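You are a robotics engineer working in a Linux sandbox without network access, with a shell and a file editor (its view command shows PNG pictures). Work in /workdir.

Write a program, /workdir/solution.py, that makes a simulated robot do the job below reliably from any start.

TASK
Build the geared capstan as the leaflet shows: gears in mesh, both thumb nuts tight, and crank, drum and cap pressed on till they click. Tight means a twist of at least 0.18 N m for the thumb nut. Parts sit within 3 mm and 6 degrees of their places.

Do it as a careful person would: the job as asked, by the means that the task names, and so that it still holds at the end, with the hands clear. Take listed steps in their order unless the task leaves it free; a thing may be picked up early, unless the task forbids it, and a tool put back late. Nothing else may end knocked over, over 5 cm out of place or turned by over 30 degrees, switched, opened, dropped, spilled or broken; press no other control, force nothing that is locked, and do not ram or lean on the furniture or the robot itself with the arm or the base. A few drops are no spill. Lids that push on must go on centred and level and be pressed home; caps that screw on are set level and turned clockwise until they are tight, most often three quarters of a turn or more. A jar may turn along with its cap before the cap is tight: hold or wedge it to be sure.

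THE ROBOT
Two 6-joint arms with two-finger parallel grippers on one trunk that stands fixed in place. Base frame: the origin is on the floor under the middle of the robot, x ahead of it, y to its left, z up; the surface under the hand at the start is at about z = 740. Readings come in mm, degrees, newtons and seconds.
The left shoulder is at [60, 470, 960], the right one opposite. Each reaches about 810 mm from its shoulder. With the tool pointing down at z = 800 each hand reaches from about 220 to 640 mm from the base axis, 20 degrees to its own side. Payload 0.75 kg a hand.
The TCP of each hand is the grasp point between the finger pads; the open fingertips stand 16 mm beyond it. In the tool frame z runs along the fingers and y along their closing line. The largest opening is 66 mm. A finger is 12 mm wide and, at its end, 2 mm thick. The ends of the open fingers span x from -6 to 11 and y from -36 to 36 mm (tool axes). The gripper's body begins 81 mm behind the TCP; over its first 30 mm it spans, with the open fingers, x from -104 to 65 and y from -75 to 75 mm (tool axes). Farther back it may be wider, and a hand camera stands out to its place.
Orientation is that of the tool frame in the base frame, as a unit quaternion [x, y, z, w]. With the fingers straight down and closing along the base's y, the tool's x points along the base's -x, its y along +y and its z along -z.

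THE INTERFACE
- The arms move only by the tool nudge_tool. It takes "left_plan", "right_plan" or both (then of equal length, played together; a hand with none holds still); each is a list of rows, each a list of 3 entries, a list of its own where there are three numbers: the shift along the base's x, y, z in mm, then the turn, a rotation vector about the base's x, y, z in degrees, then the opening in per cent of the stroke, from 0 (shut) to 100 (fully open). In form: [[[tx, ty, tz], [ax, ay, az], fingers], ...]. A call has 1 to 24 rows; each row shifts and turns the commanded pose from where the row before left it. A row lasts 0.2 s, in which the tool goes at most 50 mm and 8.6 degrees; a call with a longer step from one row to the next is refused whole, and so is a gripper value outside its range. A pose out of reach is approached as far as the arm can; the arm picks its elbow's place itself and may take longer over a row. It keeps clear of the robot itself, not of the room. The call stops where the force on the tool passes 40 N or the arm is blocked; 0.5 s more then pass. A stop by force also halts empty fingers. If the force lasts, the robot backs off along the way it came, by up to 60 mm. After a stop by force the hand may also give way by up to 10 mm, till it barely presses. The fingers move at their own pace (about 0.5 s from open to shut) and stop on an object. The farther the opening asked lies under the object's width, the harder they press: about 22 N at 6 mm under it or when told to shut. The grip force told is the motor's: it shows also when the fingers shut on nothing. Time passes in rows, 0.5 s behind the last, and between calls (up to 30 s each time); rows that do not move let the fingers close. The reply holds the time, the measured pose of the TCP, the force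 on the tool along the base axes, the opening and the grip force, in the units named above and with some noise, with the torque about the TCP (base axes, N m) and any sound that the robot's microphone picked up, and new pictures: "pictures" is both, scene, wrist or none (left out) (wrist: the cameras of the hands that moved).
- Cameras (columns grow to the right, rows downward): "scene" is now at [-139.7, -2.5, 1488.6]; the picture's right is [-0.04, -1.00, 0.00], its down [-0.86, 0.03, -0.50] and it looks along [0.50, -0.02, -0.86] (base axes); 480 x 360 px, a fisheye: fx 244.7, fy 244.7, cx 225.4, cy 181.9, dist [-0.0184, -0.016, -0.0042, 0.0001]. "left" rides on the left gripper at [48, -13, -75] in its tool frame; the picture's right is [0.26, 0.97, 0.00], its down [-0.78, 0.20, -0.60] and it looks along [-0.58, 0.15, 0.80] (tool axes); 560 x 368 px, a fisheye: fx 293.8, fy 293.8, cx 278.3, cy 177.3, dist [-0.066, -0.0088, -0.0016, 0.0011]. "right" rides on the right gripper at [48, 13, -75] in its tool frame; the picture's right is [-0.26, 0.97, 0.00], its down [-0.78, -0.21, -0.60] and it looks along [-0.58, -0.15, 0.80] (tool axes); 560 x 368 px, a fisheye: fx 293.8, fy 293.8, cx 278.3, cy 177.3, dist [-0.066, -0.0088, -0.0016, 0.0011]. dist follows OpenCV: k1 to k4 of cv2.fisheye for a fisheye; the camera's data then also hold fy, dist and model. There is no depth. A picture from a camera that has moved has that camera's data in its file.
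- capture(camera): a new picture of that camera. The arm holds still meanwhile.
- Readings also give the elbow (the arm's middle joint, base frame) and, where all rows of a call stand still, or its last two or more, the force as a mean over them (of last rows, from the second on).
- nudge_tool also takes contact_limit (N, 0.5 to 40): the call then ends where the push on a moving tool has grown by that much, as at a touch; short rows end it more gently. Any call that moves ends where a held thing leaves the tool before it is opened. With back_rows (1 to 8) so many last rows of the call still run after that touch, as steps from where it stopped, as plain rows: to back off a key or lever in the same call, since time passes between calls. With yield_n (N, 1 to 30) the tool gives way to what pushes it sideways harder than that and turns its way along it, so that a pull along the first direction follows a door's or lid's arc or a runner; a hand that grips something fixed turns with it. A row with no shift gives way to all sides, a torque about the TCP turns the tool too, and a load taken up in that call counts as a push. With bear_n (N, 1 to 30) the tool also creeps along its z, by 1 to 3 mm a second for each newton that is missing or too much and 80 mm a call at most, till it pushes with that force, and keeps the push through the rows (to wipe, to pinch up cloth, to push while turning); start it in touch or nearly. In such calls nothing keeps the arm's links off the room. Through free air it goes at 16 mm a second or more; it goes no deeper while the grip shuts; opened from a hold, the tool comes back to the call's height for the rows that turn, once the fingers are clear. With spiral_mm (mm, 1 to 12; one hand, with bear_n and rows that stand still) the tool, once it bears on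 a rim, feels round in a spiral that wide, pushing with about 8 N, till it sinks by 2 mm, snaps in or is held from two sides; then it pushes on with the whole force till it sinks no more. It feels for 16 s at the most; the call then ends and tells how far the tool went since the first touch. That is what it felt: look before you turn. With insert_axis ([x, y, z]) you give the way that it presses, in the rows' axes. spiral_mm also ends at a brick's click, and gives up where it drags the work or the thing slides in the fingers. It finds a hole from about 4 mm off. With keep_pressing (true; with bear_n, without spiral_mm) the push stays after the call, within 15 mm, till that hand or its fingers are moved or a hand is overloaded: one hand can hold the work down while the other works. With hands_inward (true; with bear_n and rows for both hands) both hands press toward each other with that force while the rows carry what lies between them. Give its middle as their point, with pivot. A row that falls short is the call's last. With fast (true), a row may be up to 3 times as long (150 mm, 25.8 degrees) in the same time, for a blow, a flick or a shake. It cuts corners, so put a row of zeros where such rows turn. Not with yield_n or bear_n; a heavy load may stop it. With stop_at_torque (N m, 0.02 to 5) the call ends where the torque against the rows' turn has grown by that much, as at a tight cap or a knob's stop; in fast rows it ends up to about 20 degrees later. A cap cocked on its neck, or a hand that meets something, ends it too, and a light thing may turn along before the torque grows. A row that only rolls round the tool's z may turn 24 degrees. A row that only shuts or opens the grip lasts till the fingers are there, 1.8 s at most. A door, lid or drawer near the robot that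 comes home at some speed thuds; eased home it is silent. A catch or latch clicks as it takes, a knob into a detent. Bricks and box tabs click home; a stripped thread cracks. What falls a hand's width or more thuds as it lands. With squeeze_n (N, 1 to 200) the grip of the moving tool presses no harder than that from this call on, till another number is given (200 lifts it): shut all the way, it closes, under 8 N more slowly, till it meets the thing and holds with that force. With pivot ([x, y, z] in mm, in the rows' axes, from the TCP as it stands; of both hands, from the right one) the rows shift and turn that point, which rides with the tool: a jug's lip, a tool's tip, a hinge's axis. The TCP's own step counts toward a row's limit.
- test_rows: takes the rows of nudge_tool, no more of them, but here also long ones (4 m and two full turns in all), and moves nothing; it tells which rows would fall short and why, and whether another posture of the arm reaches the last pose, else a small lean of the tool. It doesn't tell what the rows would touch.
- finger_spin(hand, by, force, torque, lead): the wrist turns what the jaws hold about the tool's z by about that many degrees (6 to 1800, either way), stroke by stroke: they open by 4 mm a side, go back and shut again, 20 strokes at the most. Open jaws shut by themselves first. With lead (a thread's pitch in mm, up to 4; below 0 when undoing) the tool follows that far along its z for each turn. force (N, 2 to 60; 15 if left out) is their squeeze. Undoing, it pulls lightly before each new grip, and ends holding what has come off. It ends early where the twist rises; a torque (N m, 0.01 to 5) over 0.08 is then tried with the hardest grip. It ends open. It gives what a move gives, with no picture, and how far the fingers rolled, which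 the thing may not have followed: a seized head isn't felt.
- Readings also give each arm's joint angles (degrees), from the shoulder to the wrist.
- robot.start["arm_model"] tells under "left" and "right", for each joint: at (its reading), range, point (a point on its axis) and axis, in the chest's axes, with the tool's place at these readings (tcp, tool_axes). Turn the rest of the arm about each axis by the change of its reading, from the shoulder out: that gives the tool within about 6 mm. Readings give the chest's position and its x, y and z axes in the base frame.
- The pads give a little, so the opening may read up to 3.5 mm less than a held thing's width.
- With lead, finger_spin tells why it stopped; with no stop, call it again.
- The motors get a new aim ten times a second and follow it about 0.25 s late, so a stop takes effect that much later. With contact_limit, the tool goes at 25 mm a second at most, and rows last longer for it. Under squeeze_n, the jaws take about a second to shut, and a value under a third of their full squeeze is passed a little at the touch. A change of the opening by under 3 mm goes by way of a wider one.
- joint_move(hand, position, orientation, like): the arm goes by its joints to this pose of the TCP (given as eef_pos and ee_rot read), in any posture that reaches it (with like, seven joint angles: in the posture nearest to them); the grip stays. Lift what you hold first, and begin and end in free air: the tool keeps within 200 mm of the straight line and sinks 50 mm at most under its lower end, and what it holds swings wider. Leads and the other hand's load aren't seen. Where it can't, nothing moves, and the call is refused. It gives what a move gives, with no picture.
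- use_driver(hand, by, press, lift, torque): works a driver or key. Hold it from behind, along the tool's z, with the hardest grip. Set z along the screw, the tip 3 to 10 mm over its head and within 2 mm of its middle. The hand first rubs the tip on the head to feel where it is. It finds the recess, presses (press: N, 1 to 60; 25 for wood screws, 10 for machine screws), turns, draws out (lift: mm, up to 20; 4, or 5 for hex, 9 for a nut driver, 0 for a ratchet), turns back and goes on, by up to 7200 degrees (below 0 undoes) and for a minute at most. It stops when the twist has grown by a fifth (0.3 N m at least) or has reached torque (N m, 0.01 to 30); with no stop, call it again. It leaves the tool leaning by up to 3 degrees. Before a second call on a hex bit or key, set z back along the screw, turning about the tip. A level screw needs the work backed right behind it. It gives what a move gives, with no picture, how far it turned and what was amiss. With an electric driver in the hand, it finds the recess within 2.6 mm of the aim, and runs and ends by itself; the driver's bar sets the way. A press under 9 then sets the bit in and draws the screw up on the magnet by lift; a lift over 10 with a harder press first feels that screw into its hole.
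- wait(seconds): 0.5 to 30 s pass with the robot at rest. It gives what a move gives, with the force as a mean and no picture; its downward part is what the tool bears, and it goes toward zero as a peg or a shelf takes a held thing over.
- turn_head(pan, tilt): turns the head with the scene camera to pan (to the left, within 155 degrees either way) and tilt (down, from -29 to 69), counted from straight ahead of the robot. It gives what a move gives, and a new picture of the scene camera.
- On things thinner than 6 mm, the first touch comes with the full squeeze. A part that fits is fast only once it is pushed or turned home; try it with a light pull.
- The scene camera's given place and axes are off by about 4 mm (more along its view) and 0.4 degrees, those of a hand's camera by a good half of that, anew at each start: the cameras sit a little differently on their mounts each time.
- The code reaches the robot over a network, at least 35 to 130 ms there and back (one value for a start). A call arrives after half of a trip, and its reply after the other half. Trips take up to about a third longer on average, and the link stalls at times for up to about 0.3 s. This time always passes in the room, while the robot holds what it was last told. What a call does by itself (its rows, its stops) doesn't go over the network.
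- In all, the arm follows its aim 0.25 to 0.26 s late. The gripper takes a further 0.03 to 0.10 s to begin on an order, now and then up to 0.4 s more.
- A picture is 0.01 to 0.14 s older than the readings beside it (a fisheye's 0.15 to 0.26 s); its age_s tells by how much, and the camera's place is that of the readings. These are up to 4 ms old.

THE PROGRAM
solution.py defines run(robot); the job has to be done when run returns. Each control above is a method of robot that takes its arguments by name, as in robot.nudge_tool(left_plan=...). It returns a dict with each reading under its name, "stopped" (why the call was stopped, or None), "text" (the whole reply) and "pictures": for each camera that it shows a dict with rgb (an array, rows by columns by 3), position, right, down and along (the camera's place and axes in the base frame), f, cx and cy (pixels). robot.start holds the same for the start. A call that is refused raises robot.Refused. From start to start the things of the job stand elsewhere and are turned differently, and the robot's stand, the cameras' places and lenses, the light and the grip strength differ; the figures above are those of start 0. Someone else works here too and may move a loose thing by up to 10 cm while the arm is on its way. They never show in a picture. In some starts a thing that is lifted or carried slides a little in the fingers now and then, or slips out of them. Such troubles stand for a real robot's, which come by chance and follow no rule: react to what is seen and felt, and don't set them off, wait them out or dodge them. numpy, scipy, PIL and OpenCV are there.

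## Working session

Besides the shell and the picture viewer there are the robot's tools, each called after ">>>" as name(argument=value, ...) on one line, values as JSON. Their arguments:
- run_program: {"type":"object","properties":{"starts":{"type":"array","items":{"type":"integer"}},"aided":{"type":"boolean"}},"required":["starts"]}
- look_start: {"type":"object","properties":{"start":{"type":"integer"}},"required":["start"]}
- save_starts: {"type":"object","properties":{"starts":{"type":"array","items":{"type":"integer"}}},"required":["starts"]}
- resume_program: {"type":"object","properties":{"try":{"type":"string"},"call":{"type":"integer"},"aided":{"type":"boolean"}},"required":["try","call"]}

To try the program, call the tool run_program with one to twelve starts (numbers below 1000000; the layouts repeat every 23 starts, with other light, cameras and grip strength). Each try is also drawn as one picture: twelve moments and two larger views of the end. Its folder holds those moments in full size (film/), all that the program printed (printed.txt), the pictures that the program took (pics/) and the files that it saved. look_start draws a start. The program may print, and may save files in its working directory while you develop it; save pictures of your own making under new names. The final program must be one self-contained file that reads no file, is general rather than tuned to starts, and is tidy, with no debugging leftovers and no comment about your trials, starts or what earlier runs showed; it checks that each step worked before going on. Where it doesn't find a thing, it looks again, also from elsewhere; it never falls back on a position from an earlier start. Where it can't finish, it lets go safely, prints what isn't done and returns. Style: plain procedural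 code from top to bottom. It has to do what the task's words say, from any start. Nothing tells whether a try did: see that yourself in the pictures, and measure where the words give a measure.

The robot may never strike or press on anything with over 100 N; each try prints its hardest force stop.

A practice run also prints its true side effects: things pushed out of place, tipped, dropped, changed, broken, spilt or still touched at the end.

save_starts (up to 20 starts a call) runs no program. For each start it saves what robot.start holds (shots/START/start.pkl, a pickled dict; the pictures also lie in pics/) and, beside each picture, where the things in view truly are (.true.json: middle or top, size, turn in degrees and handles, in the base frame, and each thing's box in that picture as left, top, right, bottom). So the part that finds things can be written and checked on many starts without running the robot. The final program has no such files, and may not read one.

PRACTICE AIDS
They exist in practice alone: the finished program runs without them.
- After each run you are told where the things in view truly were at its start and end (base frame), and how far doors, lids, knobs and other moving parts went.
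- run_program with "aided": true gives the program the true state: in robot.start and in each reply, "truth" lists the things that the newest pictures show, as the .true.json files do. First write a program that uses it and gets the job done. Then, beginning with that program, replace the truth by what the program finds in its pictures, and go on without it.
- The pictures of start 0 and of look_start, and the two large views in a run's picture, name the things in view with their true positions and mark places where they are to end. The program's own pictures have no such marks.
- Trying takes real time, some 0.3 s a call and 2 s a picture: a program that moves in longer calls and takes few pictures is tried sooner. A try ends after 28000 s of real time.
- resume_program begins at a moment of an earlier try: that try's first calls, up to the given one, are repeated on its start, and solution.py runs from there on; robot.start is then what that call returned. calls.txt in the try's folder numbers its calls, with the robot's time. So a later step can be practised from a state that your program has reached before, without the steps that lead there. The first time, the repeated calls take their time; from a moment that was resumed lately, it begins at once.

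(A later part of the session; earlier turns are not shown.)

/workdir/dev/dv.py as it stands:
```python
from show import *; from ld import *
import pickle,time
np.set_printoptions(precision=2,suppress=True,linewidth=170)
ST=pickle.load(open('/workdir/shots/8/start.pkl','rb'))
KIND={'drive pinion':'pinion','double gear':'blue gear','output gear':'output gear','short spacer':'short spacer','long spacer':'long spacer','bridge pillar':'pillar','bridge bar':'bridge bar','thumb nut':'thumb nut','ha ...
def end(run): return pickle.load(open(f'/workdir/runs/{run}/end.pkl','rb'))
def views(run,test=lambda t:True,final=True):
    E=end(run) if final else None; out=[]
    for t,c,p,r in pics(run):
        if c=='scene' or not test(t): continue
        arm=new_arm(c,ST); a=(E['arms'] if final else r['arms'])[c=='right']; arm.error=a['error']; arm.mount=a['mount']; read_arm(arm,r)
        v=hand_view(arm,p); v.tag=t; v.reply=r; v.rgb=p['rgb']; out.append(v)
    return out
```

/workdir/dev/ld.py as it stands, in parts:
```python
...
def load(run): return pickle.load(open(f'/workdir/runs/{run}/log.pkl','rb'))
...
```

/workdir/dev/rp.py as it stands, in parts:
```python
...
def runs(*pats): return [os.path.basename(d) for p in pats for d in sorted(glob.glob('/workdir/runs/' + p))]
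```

View /workdir/dev/v.png

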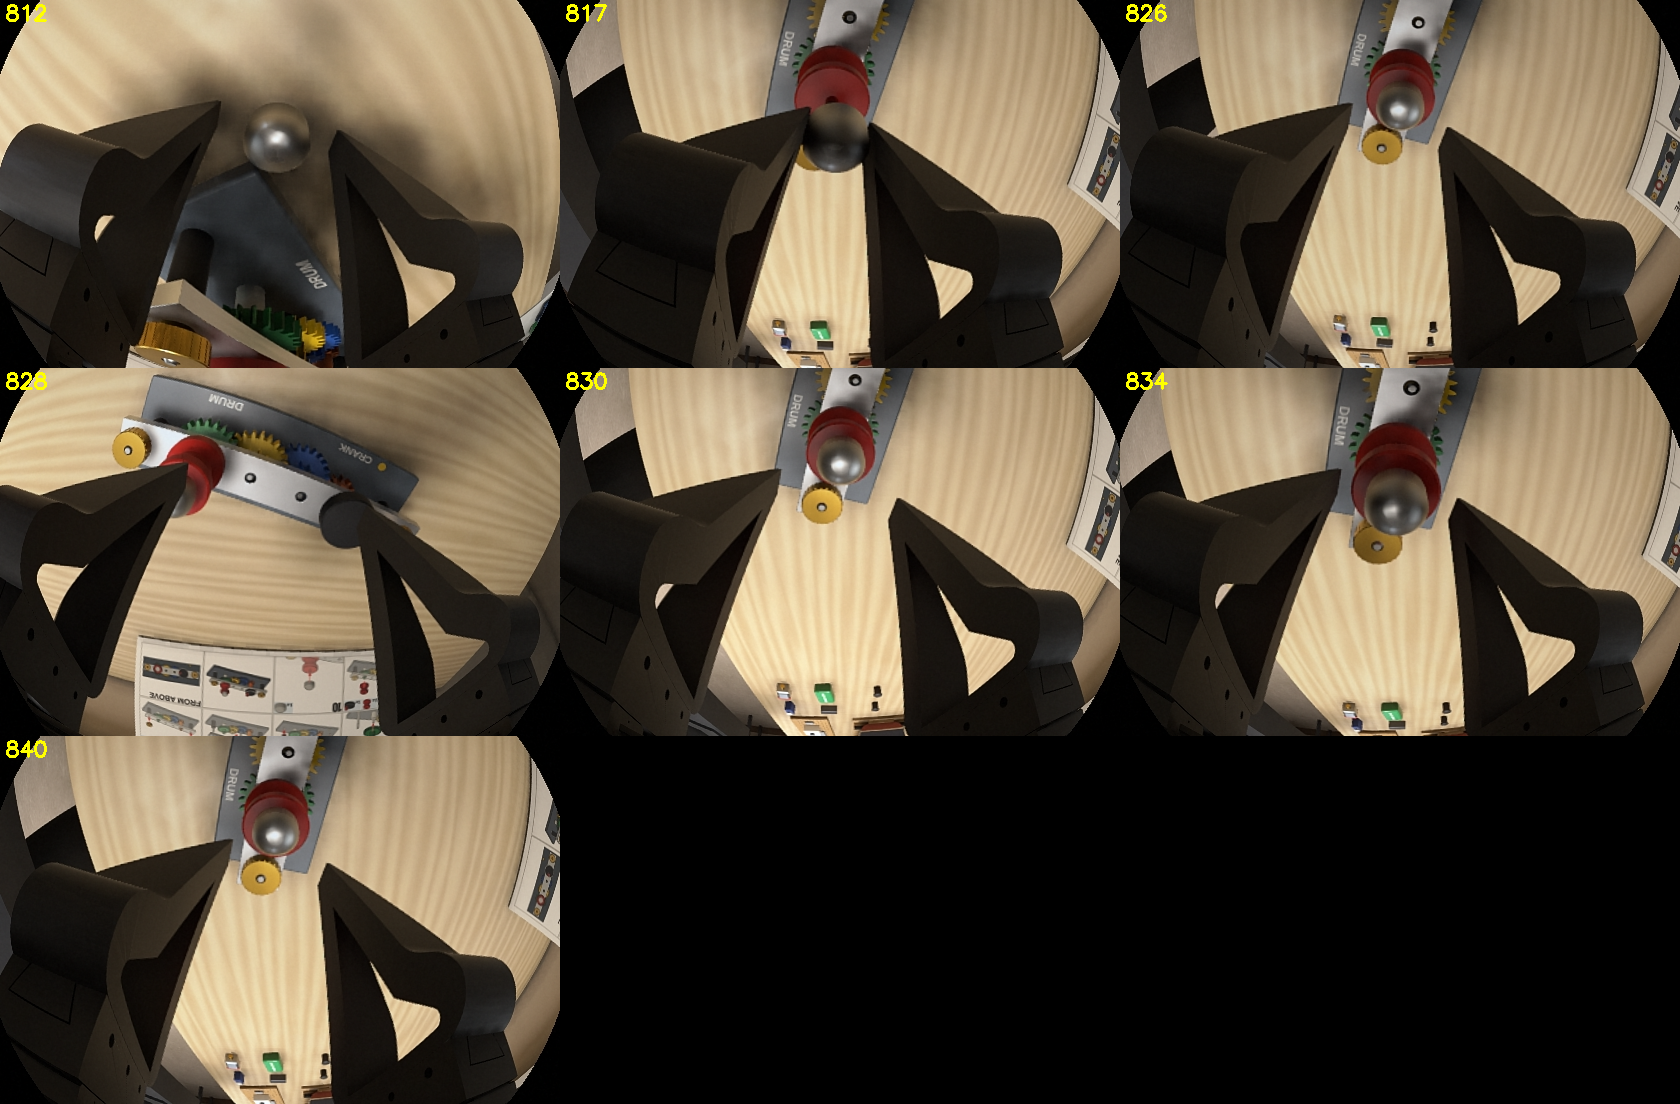

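>>> run_program(starts=[702,703,704,705,706,707,708,709,710,711,712], aided=false)

```text
start 702: the program ran to its end; ended at 1300 s after 780 calls; force stops 0; side effects: none; picture: runs/040_start702/film.png
truly, at the start (base frame, mm): drive pinion middle [405.0, 324.0, 766.0], turned 120.0 degrees; double gear middle [342.0, 482.0, 750.0], turned 79.0 degrees; double gear middle [522.0, -232.0, 750.0], turned 74.0 degrees; output gear middle [606.0, 119.0, 755.0], turned 105.0 degrees; short spacer middle [588.0, 177.0, 745.0], turned -19.0 degrees; long spacer middle [595.0, 469.0, 751.0], turned 0.0 degrees; bridge pillar middle [347.0, 362.0, 757.0], turned 111.0 degrees; bridge pillar middle [368.0, 36.0, 757.0], turned -100.0 degrees; bridge bar middle [320.0, 194.0, 744.0], turned -84.0 degrees; thumb nut middle [348.0, -155.0, 747.0], turned -56.0 degrees; thumb nut middle [365.0, -10.0, 747.0], turned -176.0 degrees; hand crank middle [415.0, -85.0, 754.0], turned 180.0 degrees; capstan drum middle [370.0, -259.0, 763.0], turned -104.0 degrees; drum cap middle [574.0, -31.0, 748.0], turned -4.0 degrees; capstan bedplate middle [445.0, 100.0, 775.0], turned -90.0 degrees; launch motor middle [270.0, -361.0, 750.0], turned -96.0 degrees
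truly, at the end (base frame, mm): drive pinion middle [430.0, 171.0, 778.0], turned -18.0 degrees; double gear middle [424.0, 136.0, 762.0], turned -49.0 degrees; double gear middle [418.0, 101.0, 773.0], turned 7.0 degrees; output gear middle [412.0, 65.0, 789.0], turned -1.0 degrees; bridge pillar middle [404.0, 20.0, 769.0], turned 170.0 degrees; bridge bar middle [421.0, 119.0, 790.0], turned -100.0 degrees; thumb nut middle [404.0, 20.0, 802.0], turned -159.0 degrees; thumb nut middle [438.0, 217.0, 802.0], turned 8.0 degrees; hand crank middle [430.0, 171.0, 812.0], turned 115.0 degrees; capstan drum middle [412.0, 65.0, 820.0], turned -158.0 degrees; drum cap middle [412.0, 65.0, 844.0], turned -2.0 degrees; steering servo middle [265.0, -450.0, 753.0], turned -82.0 degrees; launch motor middle [270.0, -361.0, 750.0], turned -96.0 degrees; trim weight middle [345.0, -465.0, 748.0], turned -95.0 degrees; launch battery middle [345.0, -370.0, 750.0], turned -86.0 degrees; deck bollard middle [440.0, -450.0, 750.0], turned -90.0 degrees
Setback: the bridge bar sits too high.
Setback: the thumb nut has slipped out of the fingers.
The capstan is built.

start 703: the program ran to its end; ended at 1373 s after 819 calls; force stops 0; side effects: none; picture: runs/040_start703/film.png
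truly, at the start (base frame, mm): drive pinion middle [554.0, 96.0, 766.0], turned -169.0 degrees; double gear middle [265.0, 190.0, 750.0], turned -146.0 degrees; double gear middle [535.0, -209.0, 750.0], turned -10.0 degrees; output gear middle [392.0, -79.0, 755.0], turned -114.0 degrees; short spacer middle [558.0, 378.0, 745.0], turned 10.0 degrees; long spacer middle [419.0, 313.0, 751.0], turned -5.0 degrees; bridge pillar middle [525.0, 179.0, 757.0], turned -117.0 degrees; bridge pillar middle [456.0, 349.0, 757.0], turned 6.0 degrees; bridge bar middle [307.0, 9.0, 744.0], turned 91.0 degrees; thumb nut middle [563.0, 47.0, 747.0], turned 177.0 degrees; thumb nut middle [358.0, -156.0, 747.0], turned 94.0 degrees; hand crank middle [548.0, -121.0, 754.0], turned 100.0 degrees; capstan drum middle [361.0, -259.0, 763.0], turned -79.0 degrees; drum cap middle [412.0, -150.0, 748.0], turned -142.0 degrees; capstan bedplate middle [445.0, 100.0, 775.0], turned -90.0 degrees; launch battery middle [345.0, -370.0, 750.0], turned -86.0 degrees
truly, at the end (base frame, mm): double gear middle [426.0, 135.0, 762.0], turned 120.0 degrees; double gear middle [418.0, 100.0, 773.0], turned 37.0 degrees; output gear middle [410.0, 65.0, 789.0], turned -36.0 degrees; bridge pillar middle [400.0, 21.0, 769.0], turned 129.0 degrees; bridge bar middle [422.0, 118.0, 790.0], turned 77.0 degrees; thumb nut middle [445.0, 215.0, 802.0], turned 70.0 degrees; thumb nut middle [400.0, 20.0, 802.0], turned 6.0 degrees; hand crank middle [434.0, 171.0, 812.0], turned 25.0 degrees; capstan drum middle [410.0, 65.0, 820.0], turned -128.0 degrees; drum cap middle [410.0, 65.0, 844.0], turned 158.0 degrees; steering servo middle [265.0, -450.0, 753.0], turned -82.0 degrees; launch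 motor middle [271.0, -360.0, 750.0], turned -96.0 degrees; trim weight middle [345.0, -465.0, 748.0], turned -95.0 degrees; launch battery middle [345.0, -370.0, 750.0], turned -86.0 degrees; deck bollard middle [440.0, -450.0, 750.0], turned -90.0 degrees; deck bollard middle [440.0, -370.0, 750.0], turned -90.0 degrees
Setback: the bridge bar has slipped out of the fingers.
Setback: the thumb nut has slipped out of the fingers.
The capstan is built.

start 704: the program ran to its end; ended at 1279 s after 780 calls; force stops 0; side effects: none; picture: runs/040_start704/film.png
truly, at the start (base frame, mm): drive pinion middle [594.0, 349.0, 766.0], turned -159.0 degrees; double gear middle [556.0, 164.0, 750.0], turned -29.0 degrees; double gear middle [598.0, -313.0, 750.0], turned -55.0 degrees; output gear middle [490.0, -275.0, 755.0], turned -77.0 degrees; short spacer middle [485.0, 294.0, 745.0], turned -26.0 degrees; bridge pillar middle [441.0, 337.0, 757.0], turned -69.0 degrees; bridge bar middle [305.0, 158.0, 744.0], turned 107.0 degrees; thumb nut middle [346.0, -84.0, 747.0], turned -134.0 degrees; thumb nut middle [385.0, -239.0, 747.0], turned -56.0 degrees; hand crank middle [591.0, -1.0, 754.0], turned -116.0 degrees; capstan drum middle [314.0, -259.0, 763.0], turned -111.0 degrees; drum cap middle [357.0, -162.0, 748.0], turned -34.0 degrees; capstan bedplate middle [445.0, 100.0, 775.0], turned -90.0 degrees; launch battery middle [345.0, -370.0, 750.0], turned -86.0 degrees; launch motor middle [270.0, -361.0, 750.0], turned -96.0 degrees; deck bollard middle [440.0, -370.0, 750.0], turned -90.0 degrees
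truly, at the end (base frame, mm): double gear middle [426.0, 137.0, 762.0], turned -111.0 degrees; double gear middle [419.0, 102.0, 773.0], turned -129.0 degrees; output gear middle [412.0, 66.0, 789.0], turned -116.0 degrees; bridge pillar middle [403.0, 21.0, 769.0], turned 170.0 degrees; bridge bar middle [422.0, 120.0, 790.0], turned 79.0 degrees; thumb nut middle [442.0, 217.0, 802.0], turned 134.0 degrees; thumb nut middle [403.0, 21.0, 802.0], turned -111.0 degrees; hand crank middle [433.0, 172.0, 812.0], turned 78.0 degrees; capstan drum middle [412.0, 66.0, 820.0], turned -153.0 degrees; drum cap middle [412.0, 66.0, 844.0], turned -101.0 degrees; steering servo middle [265.0, -450.0, 753.0], turned -82.0 degrees; launch motor middle [270.0, -361.0, 750.0], turned -96.0 degrees; trim weight middle [345.0, -465.0, 748.0], turned -95.0 degrees; launch battery middle [345.0, -370.0, 750.0], turned -86.0 degrees; deck bollard middle [440.0, -450.0, 750.0], turned -90.0 degrees; deck bollard middle [440.0, -370.0, 750.0], turned -90.0 degrees
The capstan is built.

start 705: the program ran to its end; ended at 1210 s after 686 calls; force stops 0; side effects: none; picture: runs/040_start705/film.png
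truly, at the start (base frame, mm): drive pinion middle [315.0, 461.0, 766.0], turned -87.0 degrees; double gear middle [545.0, 259.0, 750.0], turned 171.0 degrees; double gear middle [263.0, -55.0, 750.0], turned -26.0 degrees; output gear middle [547.0, 129.0, 755.0], turned -167.0 degrees; short spacer middle [362.0, 59.0, 745.0], turned 15.0 degrees; long spacer middle [480.0, 280.0, 751.0], turned 135.0 degrees; bridge pillar middle [440.0, 327.0, 757.0], turned 57.0 degrees; bridge pillar middle [505.0, 354.0, 757.0], turned 33.0 degrees; bridge bar middle [297.0, 190.0, 744.0], turned -90.0 degrees; thumb nut middle [657.0, -216.0, 747.0], turned 94.0 degrees; thumb nut middle [529.0, 40.0, 747.0], turned -165.0 degrees; hand crank middle [519.0, -146.0, 754.0], turned 95.0 degrees; capstan drum middle [447.0, -230.0, 763.0], turned -106.0 degrees; drum cap middle [366.0, -247.0, 748.0], turned 170.0 degrees; capstan bedplate middle [445.0, 100.0, 775.0], turned -90.0 degrees; capstan leaflet middle [711.0, 89.0, 873.0], turned -94.0 degrees
truly, at the end (base frame, mm): double gear middle [424.0, 135.0, 762.0], turned 56.0 degrees; double gear middle [416.0, 100.0, 773.0], turned -140.0 degrees; output gear middle [408.0, 65.0, 789.0], turned 108.0 degrees; bridge pillar middle [397.0, 21.0, 769.0], turned -92.0 degrees; bridge bar middle [420.0, 118.0, 790.0], turned -103.0 degrees; thumb nut middle [397.0, 20.0, 802.0], turned -32.0 degrees; thumb nut middle [443.0, 215.0, 802.0], turned 86.0 degrees; hand crank middle [433.0, 170.0, 812.0], turned 50.0 degrees; capstan drum middle [408.0, 65.0, 820.0], turned -140.0 degrees; drum cap middle [408.0, 65.0, 844.0], turned 126.0 degrees; steering servo middle [265.0, -450.0, 753.0], turned -82.0 degrees; launch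 motor middle [271.0, -360.0, 750.0], turned -96.0 degrees; trim weight middle [345.0, -465.0, 748.0], turned -95.0 degrees; launch battery middle [345.0, -370.0, 750.0], turned -86.0 degrees; deck bollard middle [440.0, -450.0, 750.0], turned -90.0 degrees; deck bollard middle [440.0, -370.0, 750.0], turned -90.0 degrees
Setback: the bridge bar is not where it was.
The capstan is built.

start 706: the program ran to its end; ended at 1208 s after 690 calls; force stops 0; side effects: none; picture: runs/040_start706/film.png
truly, at the start (base frame, mm): drive pinion middle [386.0, 274.0, 766.0], turned -55.0 degrees; double gear middle [297.0, 458.0, 750.0], turned -129.0 degrees; double gear middle [422.0, -137.0, 750.0], turned 66.0 degrees; output gear middle [598.0, -203.0, 755.0], turned 85.0 degrees; short spacer middle [250.0, 340.0, 745.0], turned -56.0 degrees; long spacer middle [594.0, 288.0, 751.0], turned 152.0 degrees; bridge pillar middle [452.0, 388.0, 757.0], turned 136.0 degrees; bridge pillar middle [371.0, 179.0, 757.0], turned 89.0 degrees; bridge bar middle [252.0, 87.0, 744.0], turned -96.0 degrees; thumb nut middle [427.0, -282.0, 747.0], turned 39.0 degrees; thumb nut middle [320.0, -5.0, 747.0], turned -115.0 degrees; hand crank middle [564.0, 111.0, 754.0], turned 134.0 degrees; capstan drum middle [333.0, -84.0, 763.0], turned -122.0 degrees; drum cap middle [540.0, -24.0, 748.0], turned -20.0 degrees; capstan bedplate middle [445.0, 100.0, 775.0], turned -90.0 degrees; launch battery middle [345.0, -370.0, 750.0], turned -86.0 degrees
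truly, at the end (base frame, mm): drive pinion middle [435.0, 170.0, 778.0], turned -150.0 degrees; double gear middle [428.0, 135.0, 762.0], turned 87.0 degrees; double gear middle [420.0, 100.0, 773.0], turned -93.0 degrees; output gear middle [413.0, 64.0, 789.0], turned 42.0 degrees; bridge pillar middle [404.0, 19.0, 769.0], turned -1.0 degrees; bridge bar middle [424.0, 118.0, 790.0], turned -101.0 degrees; thumb nut middle [404.0, 19.0, 802.0], turned -23.0 degrees; thumb nut middle [444.0, 215.0, 802.0], turned 148.0 degrees; hand crank middle [435.0, 170.0, 812.0], turned 11.0 degrees; capstan drum middle [413.0, 64.0, 820.0], turned 171.0 degrees; drum cap middle [413.0, 64.0, 844.0], turned -68.0 degrees; steering servo middle [265.0, -450.0, 753.0], turned -82.0 degrees; launch motor middle [271.0, -360.0, 750.0], turned -96.0 degrees; trim weight middle [345.0, -465.0, 748.0], turned -95.0 degrees; launch battery middle [345.0, -370.0, 750.0], turned -86.0 degrees; deck bollard middle [440.0, -450.0, 750.0], turned -90.0 degrees
Setback: the cap is not where it was.
The capstan is built.

start 707: the program ran to its end; ended at 1299 s after 751 calls; force stops 0; side effects: none; picture: runs/040_start707/film.png
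truly, at the start (base frame, mm): double gear middle [574.0, 338.0, 750.0], turned -24.0 degrees; double gear middle [353.0, -84.0, 750.0], turned -138.0 degrees; output gear middle [568.0, -229.0, 755.0], turned 105.0 degrees; long spacer middle [454.0, 306.0, 751.0], turned -139.0 degrees; bridge pillar middle [264.0, 246.0, 757.0], turned 118.0 degrees; bridge bar middle [316.0, 106.0, 744.0], turned -119.0 degrees; thumb nut middle [284.0, -129.0, 747.0], turned -161.0 degrees; thumb nut middle [451.0, -157.0, 747.0], turned 142.0 degrees; hand crank middle [466.0, -262.0, 754.0], turned -142.0 degrees; capstan drum middle [529.0, -158.0, 763.0], turned -175.0 degrees; drum cap middle [396.0, -301.0, 748.0], turned -167.0 degrees; capstan bedplate middle [445.0, 100.0, 775.0], turned -90.0 degrees; launch battery middle [345.0, -370.0, 750.0], turned -86.0 degrees; launch motor middle [270.0, -361.0, 750.0], turned -96.0 degrees; deck bollard middle [440.0, -370.0, 750.0], turned -90.0 degrees; deck bollard middle [520.0, -370.0, 750.0], turned -90.0 degrees
truly, at the end (base frame, mm): double gear middle [425.0, 137.0, 762.0], turned -151.0 degrees; double gear middle [418.0, 101.0, 773.0], turned 122.0 degrees; output gear middle [411.0, 66.0, 789.0], turned -20.0 degrees; bridge pillar middle [403.0, 21.0, 769.0], turned -12.0 degrees; bridge bar middle [421.0, 120.0, 790.0], turned 79.0 degrees; thumb nut middle [441.0, 217.0, 802.0], turned 65.0 degrees; thumb nut middle [402.0, 21.0, 802.0], turned 65.0 degrees; hand crank middle [432.0, 172.0, 812.0], turned 170.0 degrees; capstan drum middle [411.0, 66.0, 820.0], turned 127.0 degrees; drum cap middle [411.0, 66.0, 844.0], turned 114.0 degrees; steering servo middle [265.0, -450.0, 753.0], turned -82.0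 degrees; launch motor middle [270.0, -361.0, 750.0], turned -96.0 degrees; trim weight middle [345.0, -465.0, 748.0], turned -95.0 degrees; launch battery middle [345.0, -370.0, 750.0], turned -86.0 degrees; deck bollard middle [440.0, -450.0, 750.0], turned -90.0 degrees; deck bollard middle [440.0, -370.0, 750.0], turned -90.0 degrees
Setback: the thumb nut is not where it was.
The capstan is built.

start 708: the program ran to its end; ended at 1290 s after 752 calls; force stops 0; side effects: none; picture: runs/040_start708/film.png
truly, at the start (base frame, mm): drive pinion middle [460.0, 467.0, 766.0], turned -101.0 degrees; double gear middle [594.0, 51.0, 750.0], turned -129.0 degrees; double gear middle [442.0, -119.0, 750.0], turned 108.0 degrees; output gear middle [608.0, 168.0, 755.0], turned 1.0 degrees; short spacer middle [502.0, 0.0, 745.0], turned -117.0 degrees; long spacer middle [291.0, 148.0, 751.0], turned -100.0 degrees; bridge pillar middle [286.0, 417.0, 757.0], turned 76.0 degrees; bridge pillar middle [489.0, 356.0, 757.0], turned 104.0 degrees; bridge bar middle [352.0, 123.0, 744.0], turned -88.0 degrees; thumb nut middle [467.0, -185.0, 747.0], turned -70.0 degrees; thumb nut middle [440.0, -41.0, 747.0], turned 98.0 degrees; hand crank middle [529.0, -156.0, 754.0], turned 89.0 degrees; capstan drum middle [545.0, -262.0, 763.0], turned -160.0 degrees; drum cap middle [323.0, -48.0, 748.0], turned 169.0 degrees; capstan bedplate middle [495.0, 150.0, 775.0], turned -90.0 degrees; launch motor middle [321.0, -310.0, 750.0], turned -96.0 degrees
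truly, at the end (base frame, mm): double gear middle [473.0, 184.0, 762.0], turned -159.0 degrees; double gear middle [468.0, 149.0, 773.0], turned 35.0 degrees; output gear middle [463.0, 113.0, 789.0], turned -119.0 degrees; long spacer middle [463.0, 113.0, 763.0], turned 171.0 degrees; bridge pillar middle [456.0, 68.0, 769.0], turned -25.0 degrees; bridge bar middle [470.0, 166.0, 790.0], turned -98.0 degrees; thumb nut middle [456.0, 67.0, 802.0], turned 162.0 degrees; thumb nut middle [485.0, 265.0, 802.0], turned 4.0 degrees; hand crank middle [478.0, 220.0, 812.0], turned 55.0 degrees; capstan drum middle [463.0, 113.0, 820.0], turned 48.0 degrees; drum cap middle [463.0, 113.0, 844.0], turned 119.0 degrees; steering servo middle [315.0, -400.0, 753.0], turned -82.0 degrees; trim weight middle [395.0, -415.0, 748.0], turned -95.0 degrees; launch motor middle [321.0, -310.0, 750.0], turned -96.0 degrees; main deck middle [345.0, -585.0, 758.0], turned -88.0 degrees; launch battery middle [395.0, -320.0, 750.0], turned -86.0 degrees
Setback: the thumb nut has slipped out of the fingers.
The capstan is built.

start 709: the program ran to its end; ended at 1315 s after 763 calls; force stops 0; side effects: none; picture: runs/040_start709/film.png
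truly, at the start (base frame, mm): drive pinion middle [606.0, 60.0, 766.0], turned -40.0 degrees; double gear middle [323.0, 493.0, 750.0], turned 48.0 degrees; double gear middle [513.0, -163.0, 750.0], turned 58.0 degrees; output gear middle [397.0, -271.0, 755.0], turned 144.0 degrees; short spacer middle [510.0, 293.0, 745.0], turned -82.0 degrees; long spacer middle [386.0, 75.0, 751.0], turned 35.0 degrees; bridge pillar middle [595.0, 287.0, 757.0], turned -129.0 degrees; bridge pillar middle [423.0, 26.0, 757.0], turned 66.0 degrees; bridge bar middle [355.0, 227.0, 744.0], turned 72.0 degrees; thumb nut middle [313.0, 49.0, 747.0], turned 111.0 degrees; thumb nut middle [338.0, -78.0, 747.0], turned -24.0 degrees; hand crank middle [524.0, -313.0, 754.0], turned -81.0 degrees; capstan drum middle [415.0, -174.0, 763.0], turned -99.0 degrees; drum cap middle [310.0, -246.0, 748.0], turned -160.0 degrees; capstan bedplate middle [495.0, 100.0, 775.0], turned -90.0 degrees; launch motor middle [320.0, -361.0, 750.0], turned -96.0 degrees
truly, at the end (base frame, mm): double gear middle [459.0, 133.0, 762.0], turned -100.0 degrees; double gear middle [446.0, 100.0, 773.0], turned -58.0 degrees; output gear middle [433.0, 66.0, 789.0], turned 41.0 degrees; bridge pillar middle [416.0, 24.0, 769.0], turned 102.0 degrees; bridge bar middle [452.0, 118.0, 790.0], turned -111.0 degrees; thumb nut middle [488.0, 210.0, 802.0], turned -4.0 degrees; thumb nut middle [416.0, 23.0, 802.0], turned -127.0 degrees; hand crank middle [471.0, 167.0, 812.0], turned -170.0 degrees; capstan drum middle [433.0, 66.0, 820.0], turned -162.0 degrees; drum cap middle [433.0, 67.0, 845.0], turned 148.0 degrees; steering servo middle [315.0, -450.0, 753.0], turned -82.0 degrees; launch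 motor middle [320.0, -361.0, 750.0], turned -96.0 degrees; trim weight middle [395.0, -465.0, 748.0], turned -95.0 degrees; launch battery middle [395.0, -370.0, 750.0], turned -86.0 degrees; main deck middle [345.0, -635.0, 758.0], turned -88.0 degrees; deck bollard middle [490.0, -450.0, 750.0], turned -90.0 degrees
Setback: the long spacer is not where it was.
The capstan is built.

start 710: the program ran to its end; ended at 1293 s after 731 calls; force stops 0; side effects: none; picture: runs/040_start710/film.png
truly, at the start (base frame, mm): drive pinion middle [482.0, 392.0, 766.0], turned 161.0 degrees; double gear middle [531.0, 296.0, 750.0], turned -19.0 degrees; double gear middle [480.0, -297.0, 750.0], turned -40.0 degrees; output gear middle [537.0, -88.0, 755.0], turned -107.0 degrees; short spacer middle [324.0, -91.0, 745.0], turned -65.0 degrees; long spacer middle [318.0, 278.0, 751.0], turned 53.0 degrees; bridge pillar middle [561.0, 361.0, 757.0], turned 127.0 degrees; bridge pillar middle [515.0, 228.0, 757.0], turned 81.0 degrees; bridge bar middle [287.0, 129.0, 744.0], turned 106.0 degrees; thumb nut middle [540.0, 49.0, 747.0], turned -143.0 degrees; thumb nut middle [328.0, -29.0, 747.0], turned -158.0 degrees; hand crank middle [397.0, -231.0, 754.0], turned 172.0 degrees; capstan drum middle [397.0, -168.0, 763.0], turned -59.0 degrees; drum cap middle [432.0, -97.0, 748.0], turned -24.0 degrees; capstan bedplate middle [445.0, 100.0, 775.0], turned -90.0 degrees; launch battery middle [345.0, -370.0, 750.0], turned -86.0 degrees
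truly, at the end (base frame, mm): drive pinion middle [435.0, 169.0, 778.0], turned 32.0 degrees; double gear middle [428.0, 133.0, 762.0], turned -151.0 degrees; double gear middle [421.0, 98.0, 773.0], turned -79.0 degrees; output gear middle [414.0, 63.0, 789.0], turned -65.0 degrees; bridge pillar middle [405.0, 18.0, 769.0], turned -30.0 degrees; bridge bar middle [424.0, 116.0, 790.0], turned 79.0 degrees; thumb nut middle [405.0, 17.0, 802.0], turned 164.0 degrees; thumb nut middle [444.0, 214.0, 802.0], turned -52.0 degrees; hand crank middle [435.0, 169.0, 812.0], turned 9.0 degrees; capstan drum middle [414.0, 63.0, 820.0], turned -45.0 degrees; drum cap middle [414.0, 63.0, 844.0], turned -117.0 degrees; steering servo middle [265.0, -450.0, 753.0], turned -82.0 degrees; launch motor middle [271.0, -360.0, 750.0], turned -96.0 degrees; trim weight middle [345.0, -465.0, 748.0], turned -95.0 degrees; launch battery middle [345.0, -370.0, 750.0], turned -86.0 degrees; deck bollard middle [440.0, -450.0, 750.0], turned -90.0 degrees
The capstan is built.

start 711: the program ran to its end; ended at 1360 s after 777 calls; force stops 0; side effects: none; picture: runs/040_start711/film.png
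truly, at the start (base frame, mm): drive pinion middle [439.0, 416.0, 766.0], turned -139.0 degrees; double gear middle [638.0, 293.0, 750.0], turned -97.0 degrees; double gear middle [634.0, -34.0, 750.0], turned -173.0 degrees; output gear middle [313.0, -73.0, 755.0], turned 151.0 degrees; short spacer middle [408.0, 3.0, 745.0], turned 122.0 degrees; long spacer middle [350.0, 156.0, 751.0], turned 2.0 degrees; bridge pillar middle [303.0, 281.0, 757.0], turned 81.0 degrees; bridge bar middle [399.0, 184.0, 744.0], turned 91.0 degrees; thumb nut middle [632.0, -253.0, 747.0], turned 5.0 degrees; thumb nut middle [593.0, -153.0, 747.0], turned 82.0 degrees; hand crank middle [499.0, -98.0, 754.0], turned -46.0 degrees; capstan drum middle [400.0, -189.0, 763.0], turned -67.0 degrees; drum cap middle [365.0, 2.0, 748.0], turned 59.0 degrees; capstan bedplate middle [495.0, 150.0, 775.0], turned -90.0 degrees; launch motor middle [320.0, -311.0, 750.0], turned -96.0 degrees; launch battery middle [395.0, -320.0, 750.0], turned -86.0 degrees
truly, at the end (base frame, mm): double gear middle [477.0, 180.0, 762.0], turned 161.0 degrees; double gear middle [470.0, 144.0, 773.0], turned -139.0 degrees; output gear middle [464.0, 109.0, 789.0], turned 84.0 degrees; long spacer middle [464.0, 109.0, 763.0], turned -89.0 degrees; bridge pillar middle [455.0, 64.0, 769.0], turned 147.0 degrees; bridge bar middle [473.0, 163.0, 790.0], turned 79.0 degrees; thumb nut middle [455.0, 64.0, 802.0], turned -48.0 degrees; thumb nut middle [492.0, 260.0, 802.0], turned -5.0 degrees; hand crank middle [483.0, 215.0, 812.0], turned -107.0 degrees; capstan drum middle [464.0, 109.0, 820.0], turned -115.0 degrees; drum cap middle [464.0, 109.0, 844.0], turned -30.0 degrees; steering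 servo middle [315.0, -400.0, 753.0], turned -82.0 degrees; launch motor middle [320.0, -311.0, 750.0], turned -96.0 degrees; trim weight middle [395.0, -415.0, 748.0], turned -95.0 degrees; main deck middle [345.0, -585.0, 758.0], turned -88.0 degrees; launch battery middle [395.0, -320.0, 750.0], turned -86.0 degrees
Setback: the blue gear is not where it was.
The capstan is built.

start 712: the program ran to its end; ended at 1226 s after 690 calls; force stops 0; side effects: none; picture: runs/040_start712/film.png
truly, at the start (base frame, mm): drive pinion middle [569.0, 186.0, 766.0], turned 146.0 degrees; double gear middle [369.0, 382.0, 750.0], turned 63.0 degrees; double gear middle [566.0, 49.0, 750.0], turned 160.0 degrees; output gear middle [337.0, 1.0, 755.0], turned 175.0 degrees; short spacer middle [531.0, 429.0, 745.0], turned 42.0 degrees; long spacer middle [470.0, 350.0, 751.0], turned -120.0 degrees; bridge pillar middle [538.0, 316.0, 757.0], turned -56.0 degrees; bridge bar middle [308.0, 212.0, 744.0], turned -86.0 degrees; thumb nut middle [544.0, -96.0, 747.0], turned -71.0 degrees; thumb nut middle [298.0, -155.0, 747.0], turned -133.0 degrees; hand crank middle [445.0, -74.0, 754.0], turned 17.0 degrees; capstan drum middle [417.0, -145.0, 763.0], turned -9.0 degrees; drum cap middle [352.0, -230.0, 748.0], turned 106.0 degrees; capstan bedplate middle [445.0, 150.0, 775.0], turned -90.0 degrees; launch battery middle [345.0, -320.0, 750.0], turned -86.0 degrees; launch motor middle [270.0, -311.0, 750.0], turned -96.0 degrees
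truly, at the end (base frame, mm): double gear middle [438.0, 170.0, 762.0], turned -50.0 degrees; double gear middle [436.0, 134.0, 773.0], turned 62.0 degrees; output gear middle [434.0, 98.0, 789.0], turned 102.0 degrees; long spacer middle [434.0, 97.0, 763.0], turned 127.0 degrees; bridge pillar middle [431.0, 52.0, 769.0], turned -168.0 degrees; bridge bar middle [437.0, 152.0, 790.0], turned -94.0 degrees; thumb nut middle [431.0, 52.0, 802.0], turned 180.0 degrees; thumb nut middle [443.0, 251.0, 802.0], turned 159.0 degrees; hand crank middle [440.0, 206.0, 812.0], turned -61.0 degrees; capstan drum middle [434.0, 98.0, 820.0], turned -67.0 degrees; drum cap middle [434.0, 98.0, 844.0], turned 44.0 degrees; steering servo middle [265.0, -400.0, 753.0], turned -82.0 degrees; trim weight middle [345.0, -415.0, 748.0], turned -95.0 degrees; main deck middle [295.0, -585.0, 758.0], turned -88.0 degrees; launch motor middle [270.0, -311.0, 750.0], turned -96.0 degrees; launch battery middle [345.0, -320.0, 750.0], turned -86.0 degrees
The capstan is built.
```

```bash
cd /workdir; tail -32 runs/040_start709/calls.txt | awk '{printf "%s:%s ", $1,$2} END {print ""}'; ls runs/040_start709/pics | grep png | tail -6; cat dev/x_common.py | head -70; grep -h "cap" runs/035_*/notes.txt | grep -c "on pin"; python3 - <<'EOF'
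import cv2, numpy as np, glob
fs=sorted(glob.glob('/workdir/runs/040_start709/pics/*left.png'))[-4:]
ims=[]
for f in fs:
    im=cv2.imread(f); cv2.putText(im,f.split('/')[-1],(5,20),0,0.7,(0,255,255),2); ims.append(im)
cv2.imwrite('/workdir/dev/v.png',np.vstack([np.hstack(ims[i:i+2]) for i in (0,2)]))
EOF
```

```text
732:1261.4 733:1262.7 734:1264.1 735:1267.6 736:1268.6 737:1270.0 738:1270.9 739:1271.7 740:1272.9 741:1274.2 742:1278.8 743:1284.1 744:1284.9 745:1285.8 746:1287.0 747:1287.8 748:1289.1 749:1290.4 750:1295.0 751:1295.8 752:1297.2 753:1298.0 754:1298.7 755:1299.5 756:1300.4 757:1303.0 758:1305.6 759:1306.3 760:1307.9 761:1309.3 762:1310.0 763:1314.9 
787_right.png
791_right.png
799_left.png
802_left.png
807_left.png
818_left.png


# ======== dev only
import pickle, time, copy
np.set_printoptions(precision=2, suppress=True, linewidth=170)
def dev_job(robot):
    job = Record(robot=robot, arms=[new_arm(n, robot.start) for n in ("left", "right")], tag='', LOG=[], truth={}, n=0)
    out = open('notes.txt', 'w')
    def note(*a): print('[%d]' % job.n, *[round(x, 2) if isinstance(x, float) else x for x in a], file=out, flush=True)
    def log(control, arguments, reply):
        job.n += 1
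        job.LOG.append((job.tag, dict(reply, control=control, arguments=arguments, n=job.n, arms=[dict(error=a.error.copy(), mount=a.mount.copy(), lag=a.lag.copy()) for a in job.arms])))
    job.note, job.log = note, log
    return job
def truths(reply):
    return [t for t in reply.get('truth') or []]
def dump(job, **extra):
    pickle.dump(job.LOG, open('log.pkl', 'wb'))
    pickle.dump(dict(arms=[dict(vars(a), held=None) for a in job.arms], plate=job.plate.frame, **extra), open('end.pkl', 'wb'))
def merged(*replies):
    T = []
    for r in replies:
        T += [t for t in truths(r) if not any(u['name'] == t['name'] and length(np.subtract(u['centre'], t['centre'])) < 5 for u in T)]
    return T
KIND={'drive pinion':'pinion','double gear':'blue gear','output gear':'output gear','short spacer':'short spacer','long spacer':'long spacer','bridge pillar':'pillar','bridge bar':'bridge bar','thumb nut':'thumb nut','hand crank':'crank','capstan drum':'drum','drum cap':'cap','capstan bedplate':'bedplate','capstan leaflet':'leaflet'}
D6 = np.r_[1, 1, 1, DEG, DEG, DEG]
def checkpoint(job):
    state = {k: v for k, v in vars(job).items() if k not in ('robot', 'note', 'log', 'LOG')}
    pickle.dump(state, open('state_%d.pkl' % job.n, 'wb')); job.note('checkpoint')
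def restore(robot, path):
    job = dev_job(robot); vars(job).update(pickle.load(open(path, 'rb')))
    for arm in job.arms: read_arm(arm, robot.start)
    return job
def aided_start(robot):
    job = dev_job(robot); job.things, job.clutter = [], []
    for arm in job.arms:
        move(job, arm, pose(arm.shoulder + [210, -30 * arm.side, 70], tool_axes(0)), 35)
    job.tag = 'scene'
    r = play(job, job.arms[0], [row(job.arms[0])], pictures='scene')
    T = job.T = merged(robot.start, r); n = 0
    for t in T:
        if t['name'] in KIND:
            k = KIND[t['name']]
            if k == 'blue gear':
                n += 1; k = k if n == 1 else 'yellow gear'
            job.things.append(Record(name=k, frame=on_table(*t['centre'][:2], (t['yaw'] + 90) * DEG), seat=None))
        else: job.clutter.append((*t['centre'][:2], np.hypot(*t['size'][:2]) / 2, t['size'][2]))
    job.plate = named(job, 'bedplate')[0]
    if not named(job, 'leaflet'): job.things.append(Record(name='leaflet', frame=job.plate.frame @ pose((275, 40, 0))))
    job.tag = 'cal'
    calibrate(job)
    checkpoint(job)
    return job
def named(job, name): return [t for t in job.things if t.name == name]
def true_of(reply, part):
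    c = [t for t in truths(reply) if KIND.get(t['name']) == part.name.replace('yellow', 'blue')]
    t = min(c, key=lambda t: length(t['centre'][:2] - part.frame[:2, 3])) if c else None
    return t and (t['centre'], t['foot_top_z'], t['tilt'], t['yaw'])
def say(job, arm, reply, what, target=None):
    t = true_tool(arm)
    job.note(what, 'foot' if target is not None else 'tcp', (carry(inverse(target), (t @ arm.grip)[:3, 3]) if target is not None else t[:3, 3]), 'F', reply[arm.name + '_wrist_force'], 'w', arm.width, reply['stopped'] or '')
def aided_more(job):
    job.builder = job.arms[0]
    c = job.plate.frame[:3, 3]
    job.table_spots = np.array([(x, y, TABLE) for x in np.arange(c[0] - 195, 700, 12) for y in np.arange(-300, c[1] + 420, 12)])
    for t in job.things: t.seat = getattr(t, 'seat', None)
    if length(named(job, 'blue gear')[0].frame[:2, 3] - job.builder.shoulder[:2]) > length(named(job, 'yellow gear')[0].frame[:2, 3] - job.builder.shoulder[:2]):
        a, b = named(job, 'blue gear')[0], named(job, 'yellow gear')[0]; a.name, b.name = b.name, a.name
def local(job, part): return carry(inverse(job.plate.frame), part.frame[:3, 3])
def tell(job, arm, r, what):
12
```

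View /workdir/dev/v.png

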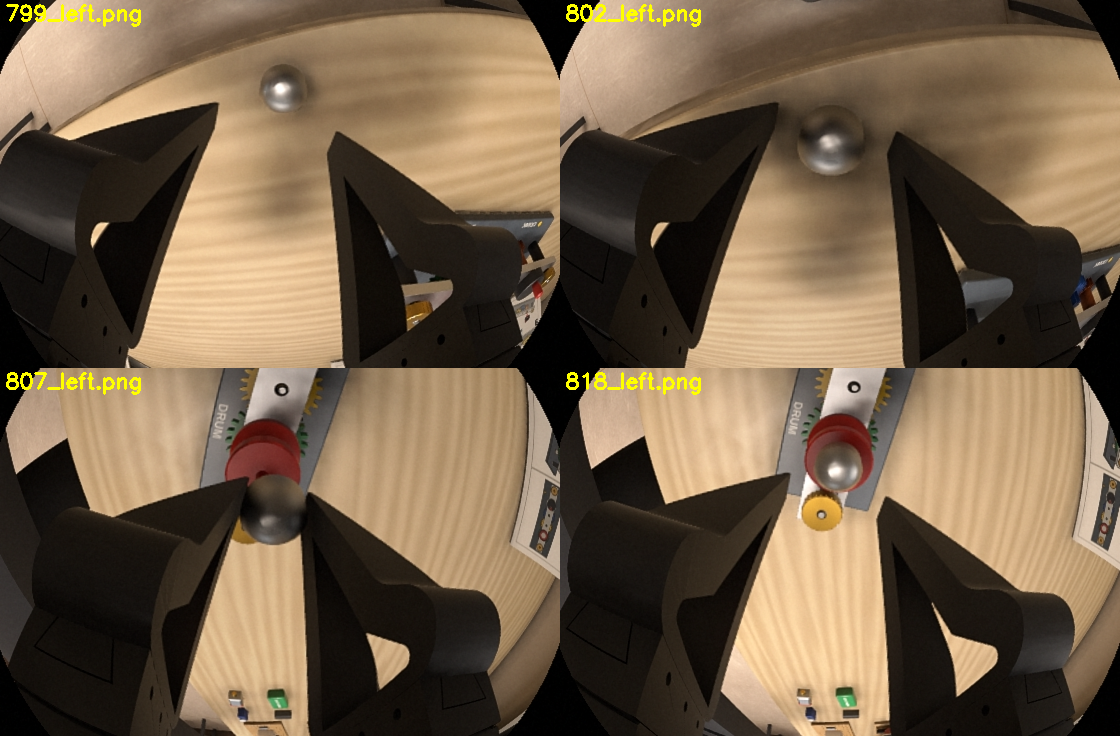

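```bash
cd /workdir; cmp solution.py dev/final_039.py && cat > solution.py <<'EOF'
def run(robot):
    print('start', robot.start.get('heard'), robot.start['text'][-300:])
    for i in range(3):
        r = robot.nudge_tool(left_plan=[[[0, 0, 0], [0, 0, 0], 60]] * 2, pictures='both')
        print(r.get('heard'), r['left_eef_pos'])
        for t in r.get('truth') or []:
            if t['name'] in ('drum cap', 'capstan drum', 'hand crank', 'output gear'):
                print({k: v for k, v in t.items() if k not in ('box', 'handles')})
        robot.wait(seconds=3)
EOF
cd dev; python3 - <<'EOF'
from rp import *
for run in runs('033_*','035_*','038_*'):
    E=load(run)
    out=[]
    for t,r in E[-12:]:
        for q in r.get('truth') or []:
            if q['name']=='drum cap' and q['centre'][2]>835: out=[q['centre'][2], q['foot_top_z'], q['tilt']]
    print(run,out)
EOF
```

```text
033_start460 [844.0, [836.0, 852.0], 0]
033_start461 [844.0, [836.0, 852.0], 0]
033_start462 [844.0, [836.0, 852.0], 0]
033_start463 []
033_start464 [844.0, [836.0, 852.0], 0]
033_start465 [844.0, [836.0, 852.0], 0]
033_start466 [844.0, [836.0, 852.0], 0]
033_start467 [844.0, [836.0, 852.0], 0]
033_start468 [844.0, [836.0, 852.0], 0]
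033_start469 [844.0, [836.0, 852.0], 0]
033_start470 [844.0, [836.0, 852.0], 0]
033_start471 []
035_start463 [844.0, [836.0, 852.0], 0]
035_start472 [844.0, [836.0, 852.0], 0]
035_start473 [844.0, [836.0, 852.0], 0]
035_start474 [844.0, [836.0, 852.0], 0]
035_start475 [844.0, [836.0, 852.0], 0]
035_start476 [844.0, [836.0, 852.0], 0]
035_start477 [844.0, [836.0, 852.0], 0]
035_start478 [844.0, [836.0, 852.0], 0]
035_start479 [844.0, [836.0, 852.0], 0]
035_start480 [844.0, [836.0, 852.0], 0]
035_start481 [844.0, [836.0, 852.0], 0]
035_start482 [844.0, [836.0, 852.0], 0]
038_start464 [844.0, [836.0, 852.0], 0]
038_start471 [844.0, [836.0, 852.0], 0]
038_start479 [844.0, [836.0, 852.0], 0]
038_start481 [844.0, [836.0, 852.0], 0]
```

>>> resume_program(try="runs/040_start709", call=761, aided=true)

```text
start 709: the program ran to its end; ended at 1323 s after 6 calls; force stops 0; side effects: none; picture: runs/041_start709/film.png
truly, at the start (base frame, mm): drive pinion middle [606.0, 60.0, 766.0], turned -40.0 degrees; double gear middle [323.0, 493.0, 750.0], turned 48.0 degrees; double gear middle [513.0, -163.0, 750.0], turned 58.0 degrees; output gear middle [397.0, -271.0, 755.0], turned 144.0 degrees; short spacer middle [510.0, 293.0, 745.0], turned -82.0 degrees; long spacer middle [386.0, 75.0, 751.0], turned 35.0 degrees; bridge pillar middle [595.0, 287.0, 757.0], turned -129.0 degrees; bridge pillar middle [423.0, 26.0, 757.0], turned 66.0 degrees; bridge bar middle [355.0, 227.0, 744.0], turned 72.0 degrees; thumb nut middle [313.0, 49.0, 747.0], turned 111.0 degrees; thumb nut middle [338.0, -78.0, 747.0], turned -24.0 degrees; hand crank middle [524.0, -313.0, 754.0], turned -81.0 degrees; capstan drum middle [415.0, -174.0, 763.0],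 turned -99.0 degrees; drum cap middle [310.0, -246.0, 748.0], turned -160.0 degrees; capstan bedplate middle [495.0, 100.0, 775.0], turned -90.0 degrees; launch motor middle [320.0, -361.0, 750.0], turned -96.0 degrees
truly, at the end (base frame, mm): double gear middle [459.0, 133.0, 762.0], turned -100.0 degrees; double gear middle [446.0, 100.0, 773.0], turned -58.0 degrees; output gear middle [433.0, 66.0, 789.0], turned 41.0 degrees; bridge pillar middle [416.0, 24.0, 769.0], turned 102.0 degrees; bridge bar middle [452.0, 118.0, 790.0], turned -111.0 degrees; thumb nut middle [488.0, 210.0, 802.0], turned -4.0 degrees; thumb nut middle [416.0, 23.0, 802.0], turned -127.0 degrees; hand crank middle [471.0, 167.0, 812.0], turned -170.0 degrees; capstan drum middle [433.0, 66.0, 820.0], turned -162.0 degrees; drum cap middle [433.0, 67.0, 845.0], turned 148.0 degrees; capstan bedplate middle [452.0, 117.0, 775.0], turned -111.0 degrees; steering servo middle [315.0, -450.0, 753.0], turned -82.0 degrees; launch motor middle [320.0, -361.0, 750.0], turned -96.0 degrees; trim weight middle [395.0, -465.0, 748.0], turned -95.0 degrees; launch battery middle [395.0, -370.0, 750.0], turned -86.0 degrees; main deck middle [345.0, -635.0, 758.0], turned -88.0 degrees
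start None force: 0.1
right_joint angles: [5.6, -27.5, 0.0, 122.2, 4.7, 86.7, 10.0]
right_elbow: [-25.0, -478.1, 1253.9]
left joints allow a turn about the tool's z of: [110.0, -240.0]
chest position: [-0.1, 0.2, 959.8]
chest axes: [[1.0, 0.0, 0.0], [0.0, 1.0, 0.0], [0.0, 0.0, 1.0]]
head pan, tilt: [8.0, 55.1]
None [430.7, 63.9, 897.8]
{'name': 'output gear', 'centre': [433.0, 66.0, 789.0], 'size': [51.0, 51.0, 31.0], 'yaw': 41.0, 'tilt': 0, 'foot_top_z': [774.0, 805.0]}
{'name': 'hand crank', 'centre': [471.0, 167.0, 812.0], 'size': [40.0, 40.0, 29.0], 'yaw': -170.0, 'tilt': 0, 'foot_top_z': [797.0, 826.0]}
{'name': 'capstan drum', 'centre': [433.0, 66.0, 820.0], 'size': [38.0, 38.0, 46.0], 'yaw': -162.0, 'tilt': 0, 'foot_top_z': [797.0, 843.0]}
{'name': 'drum cap', 'centre': [433.0, 67.0, 845.0], 'size': [22.0, 22.0, 16.0], 'yaw': 148.0, 'tilt': 0, 'foot_top_z': [837.0, 853.0]}
None [430.5, 63.6, 899.3]
{'name': 'output gear', 'centre': [433.0, 66.0, 789.0], 'size': [51.0, 51.0, 31.0], 'yaw': 41.0, 'tilt': 0, 'foot_top_z': [774.0, 805.0]}
{'name': 'hand crank', 'centre': [471.0, 167.0, 812.0], 'size': [40.0, 40.0, 29.0], 'yaw': -170.0, 'tilt': 0, 'foot_top_z': [797.0, 826.0]}
{'name': 'capstan drum', 'centre': [433.0, 66.0, 820.0], 'size': [38.0, 38.0, 46.0], 'yaw': -162.0, 'tilt': 0, 'foot_top_z': [797.0, 843.0]}
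{'name': 'drum cap', 'centre': [433.0, 67.0, 845.0], 'size': [22.0, 22.0, 16.0], 'yaw': 148.0, 'tilt': 0, 'foot_top_z': [837.0, 853.0]}
None [430.6, 63.2, 900.3]
{'name': 'output gear', 'centre': [433.0, 66.0, 789.0], 'size': [51.0, 51.0, 31.0], 'yaw': 41.0, 'tilt': 0, 'foot_top_z': [774.0, 805.0]}
{'name': 'hand crank', 'centre': [471.0, 167.0, 812.0], 'size': [40.0, 40.0, 29.0], 'yaw': -170.0, 'tilt': 0, 'foot_top_z': [797.0, 826.0]}
{'name': 'capstan drum', 'centre': [433.0, 66.0, 820.0], 'size': [38.0, 38.0, 46.0], 'yaw': -162.0, 'tilt': 0, 'foot_top_z': [797.0, 843.0]}
{'name': 'drum cap', 'centre': [433.0, 67.0, 845.0], 'size': [22.0, 22.0, 16.0], 'yaw': 148.0, 'tilt': 0, 'foot_top_z': [837.0, 853.0]}
```

```bash
cd /workdir; cat > solution.py <<'EOF'
def run(robot):
    s = robot.start
    print('start', s.get('heard'), s['clock'], s['left_eef_pos'], s['left_wrist_force'], s['left_moment'], s['left_width'], s.get('stopped'))
    def show(r):
        print(r.get('heard'), r['left_eef_pos'], r['left_wrist_force'], [(t['name'], t['foot_top_z'], t['tilt']) for t in r.get('truth') or [] if t['name'] in ('drum cap', 'capstan drum')])
    show(s)
    for i in range(6):
        show(robot.nudge_tool(left_plan=[[[0, 0, -1.0 * (i > 0)], [0, 0, 0], 0]] * 1, pictures='wrist'))
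EOF
```

```text
(no output)
```

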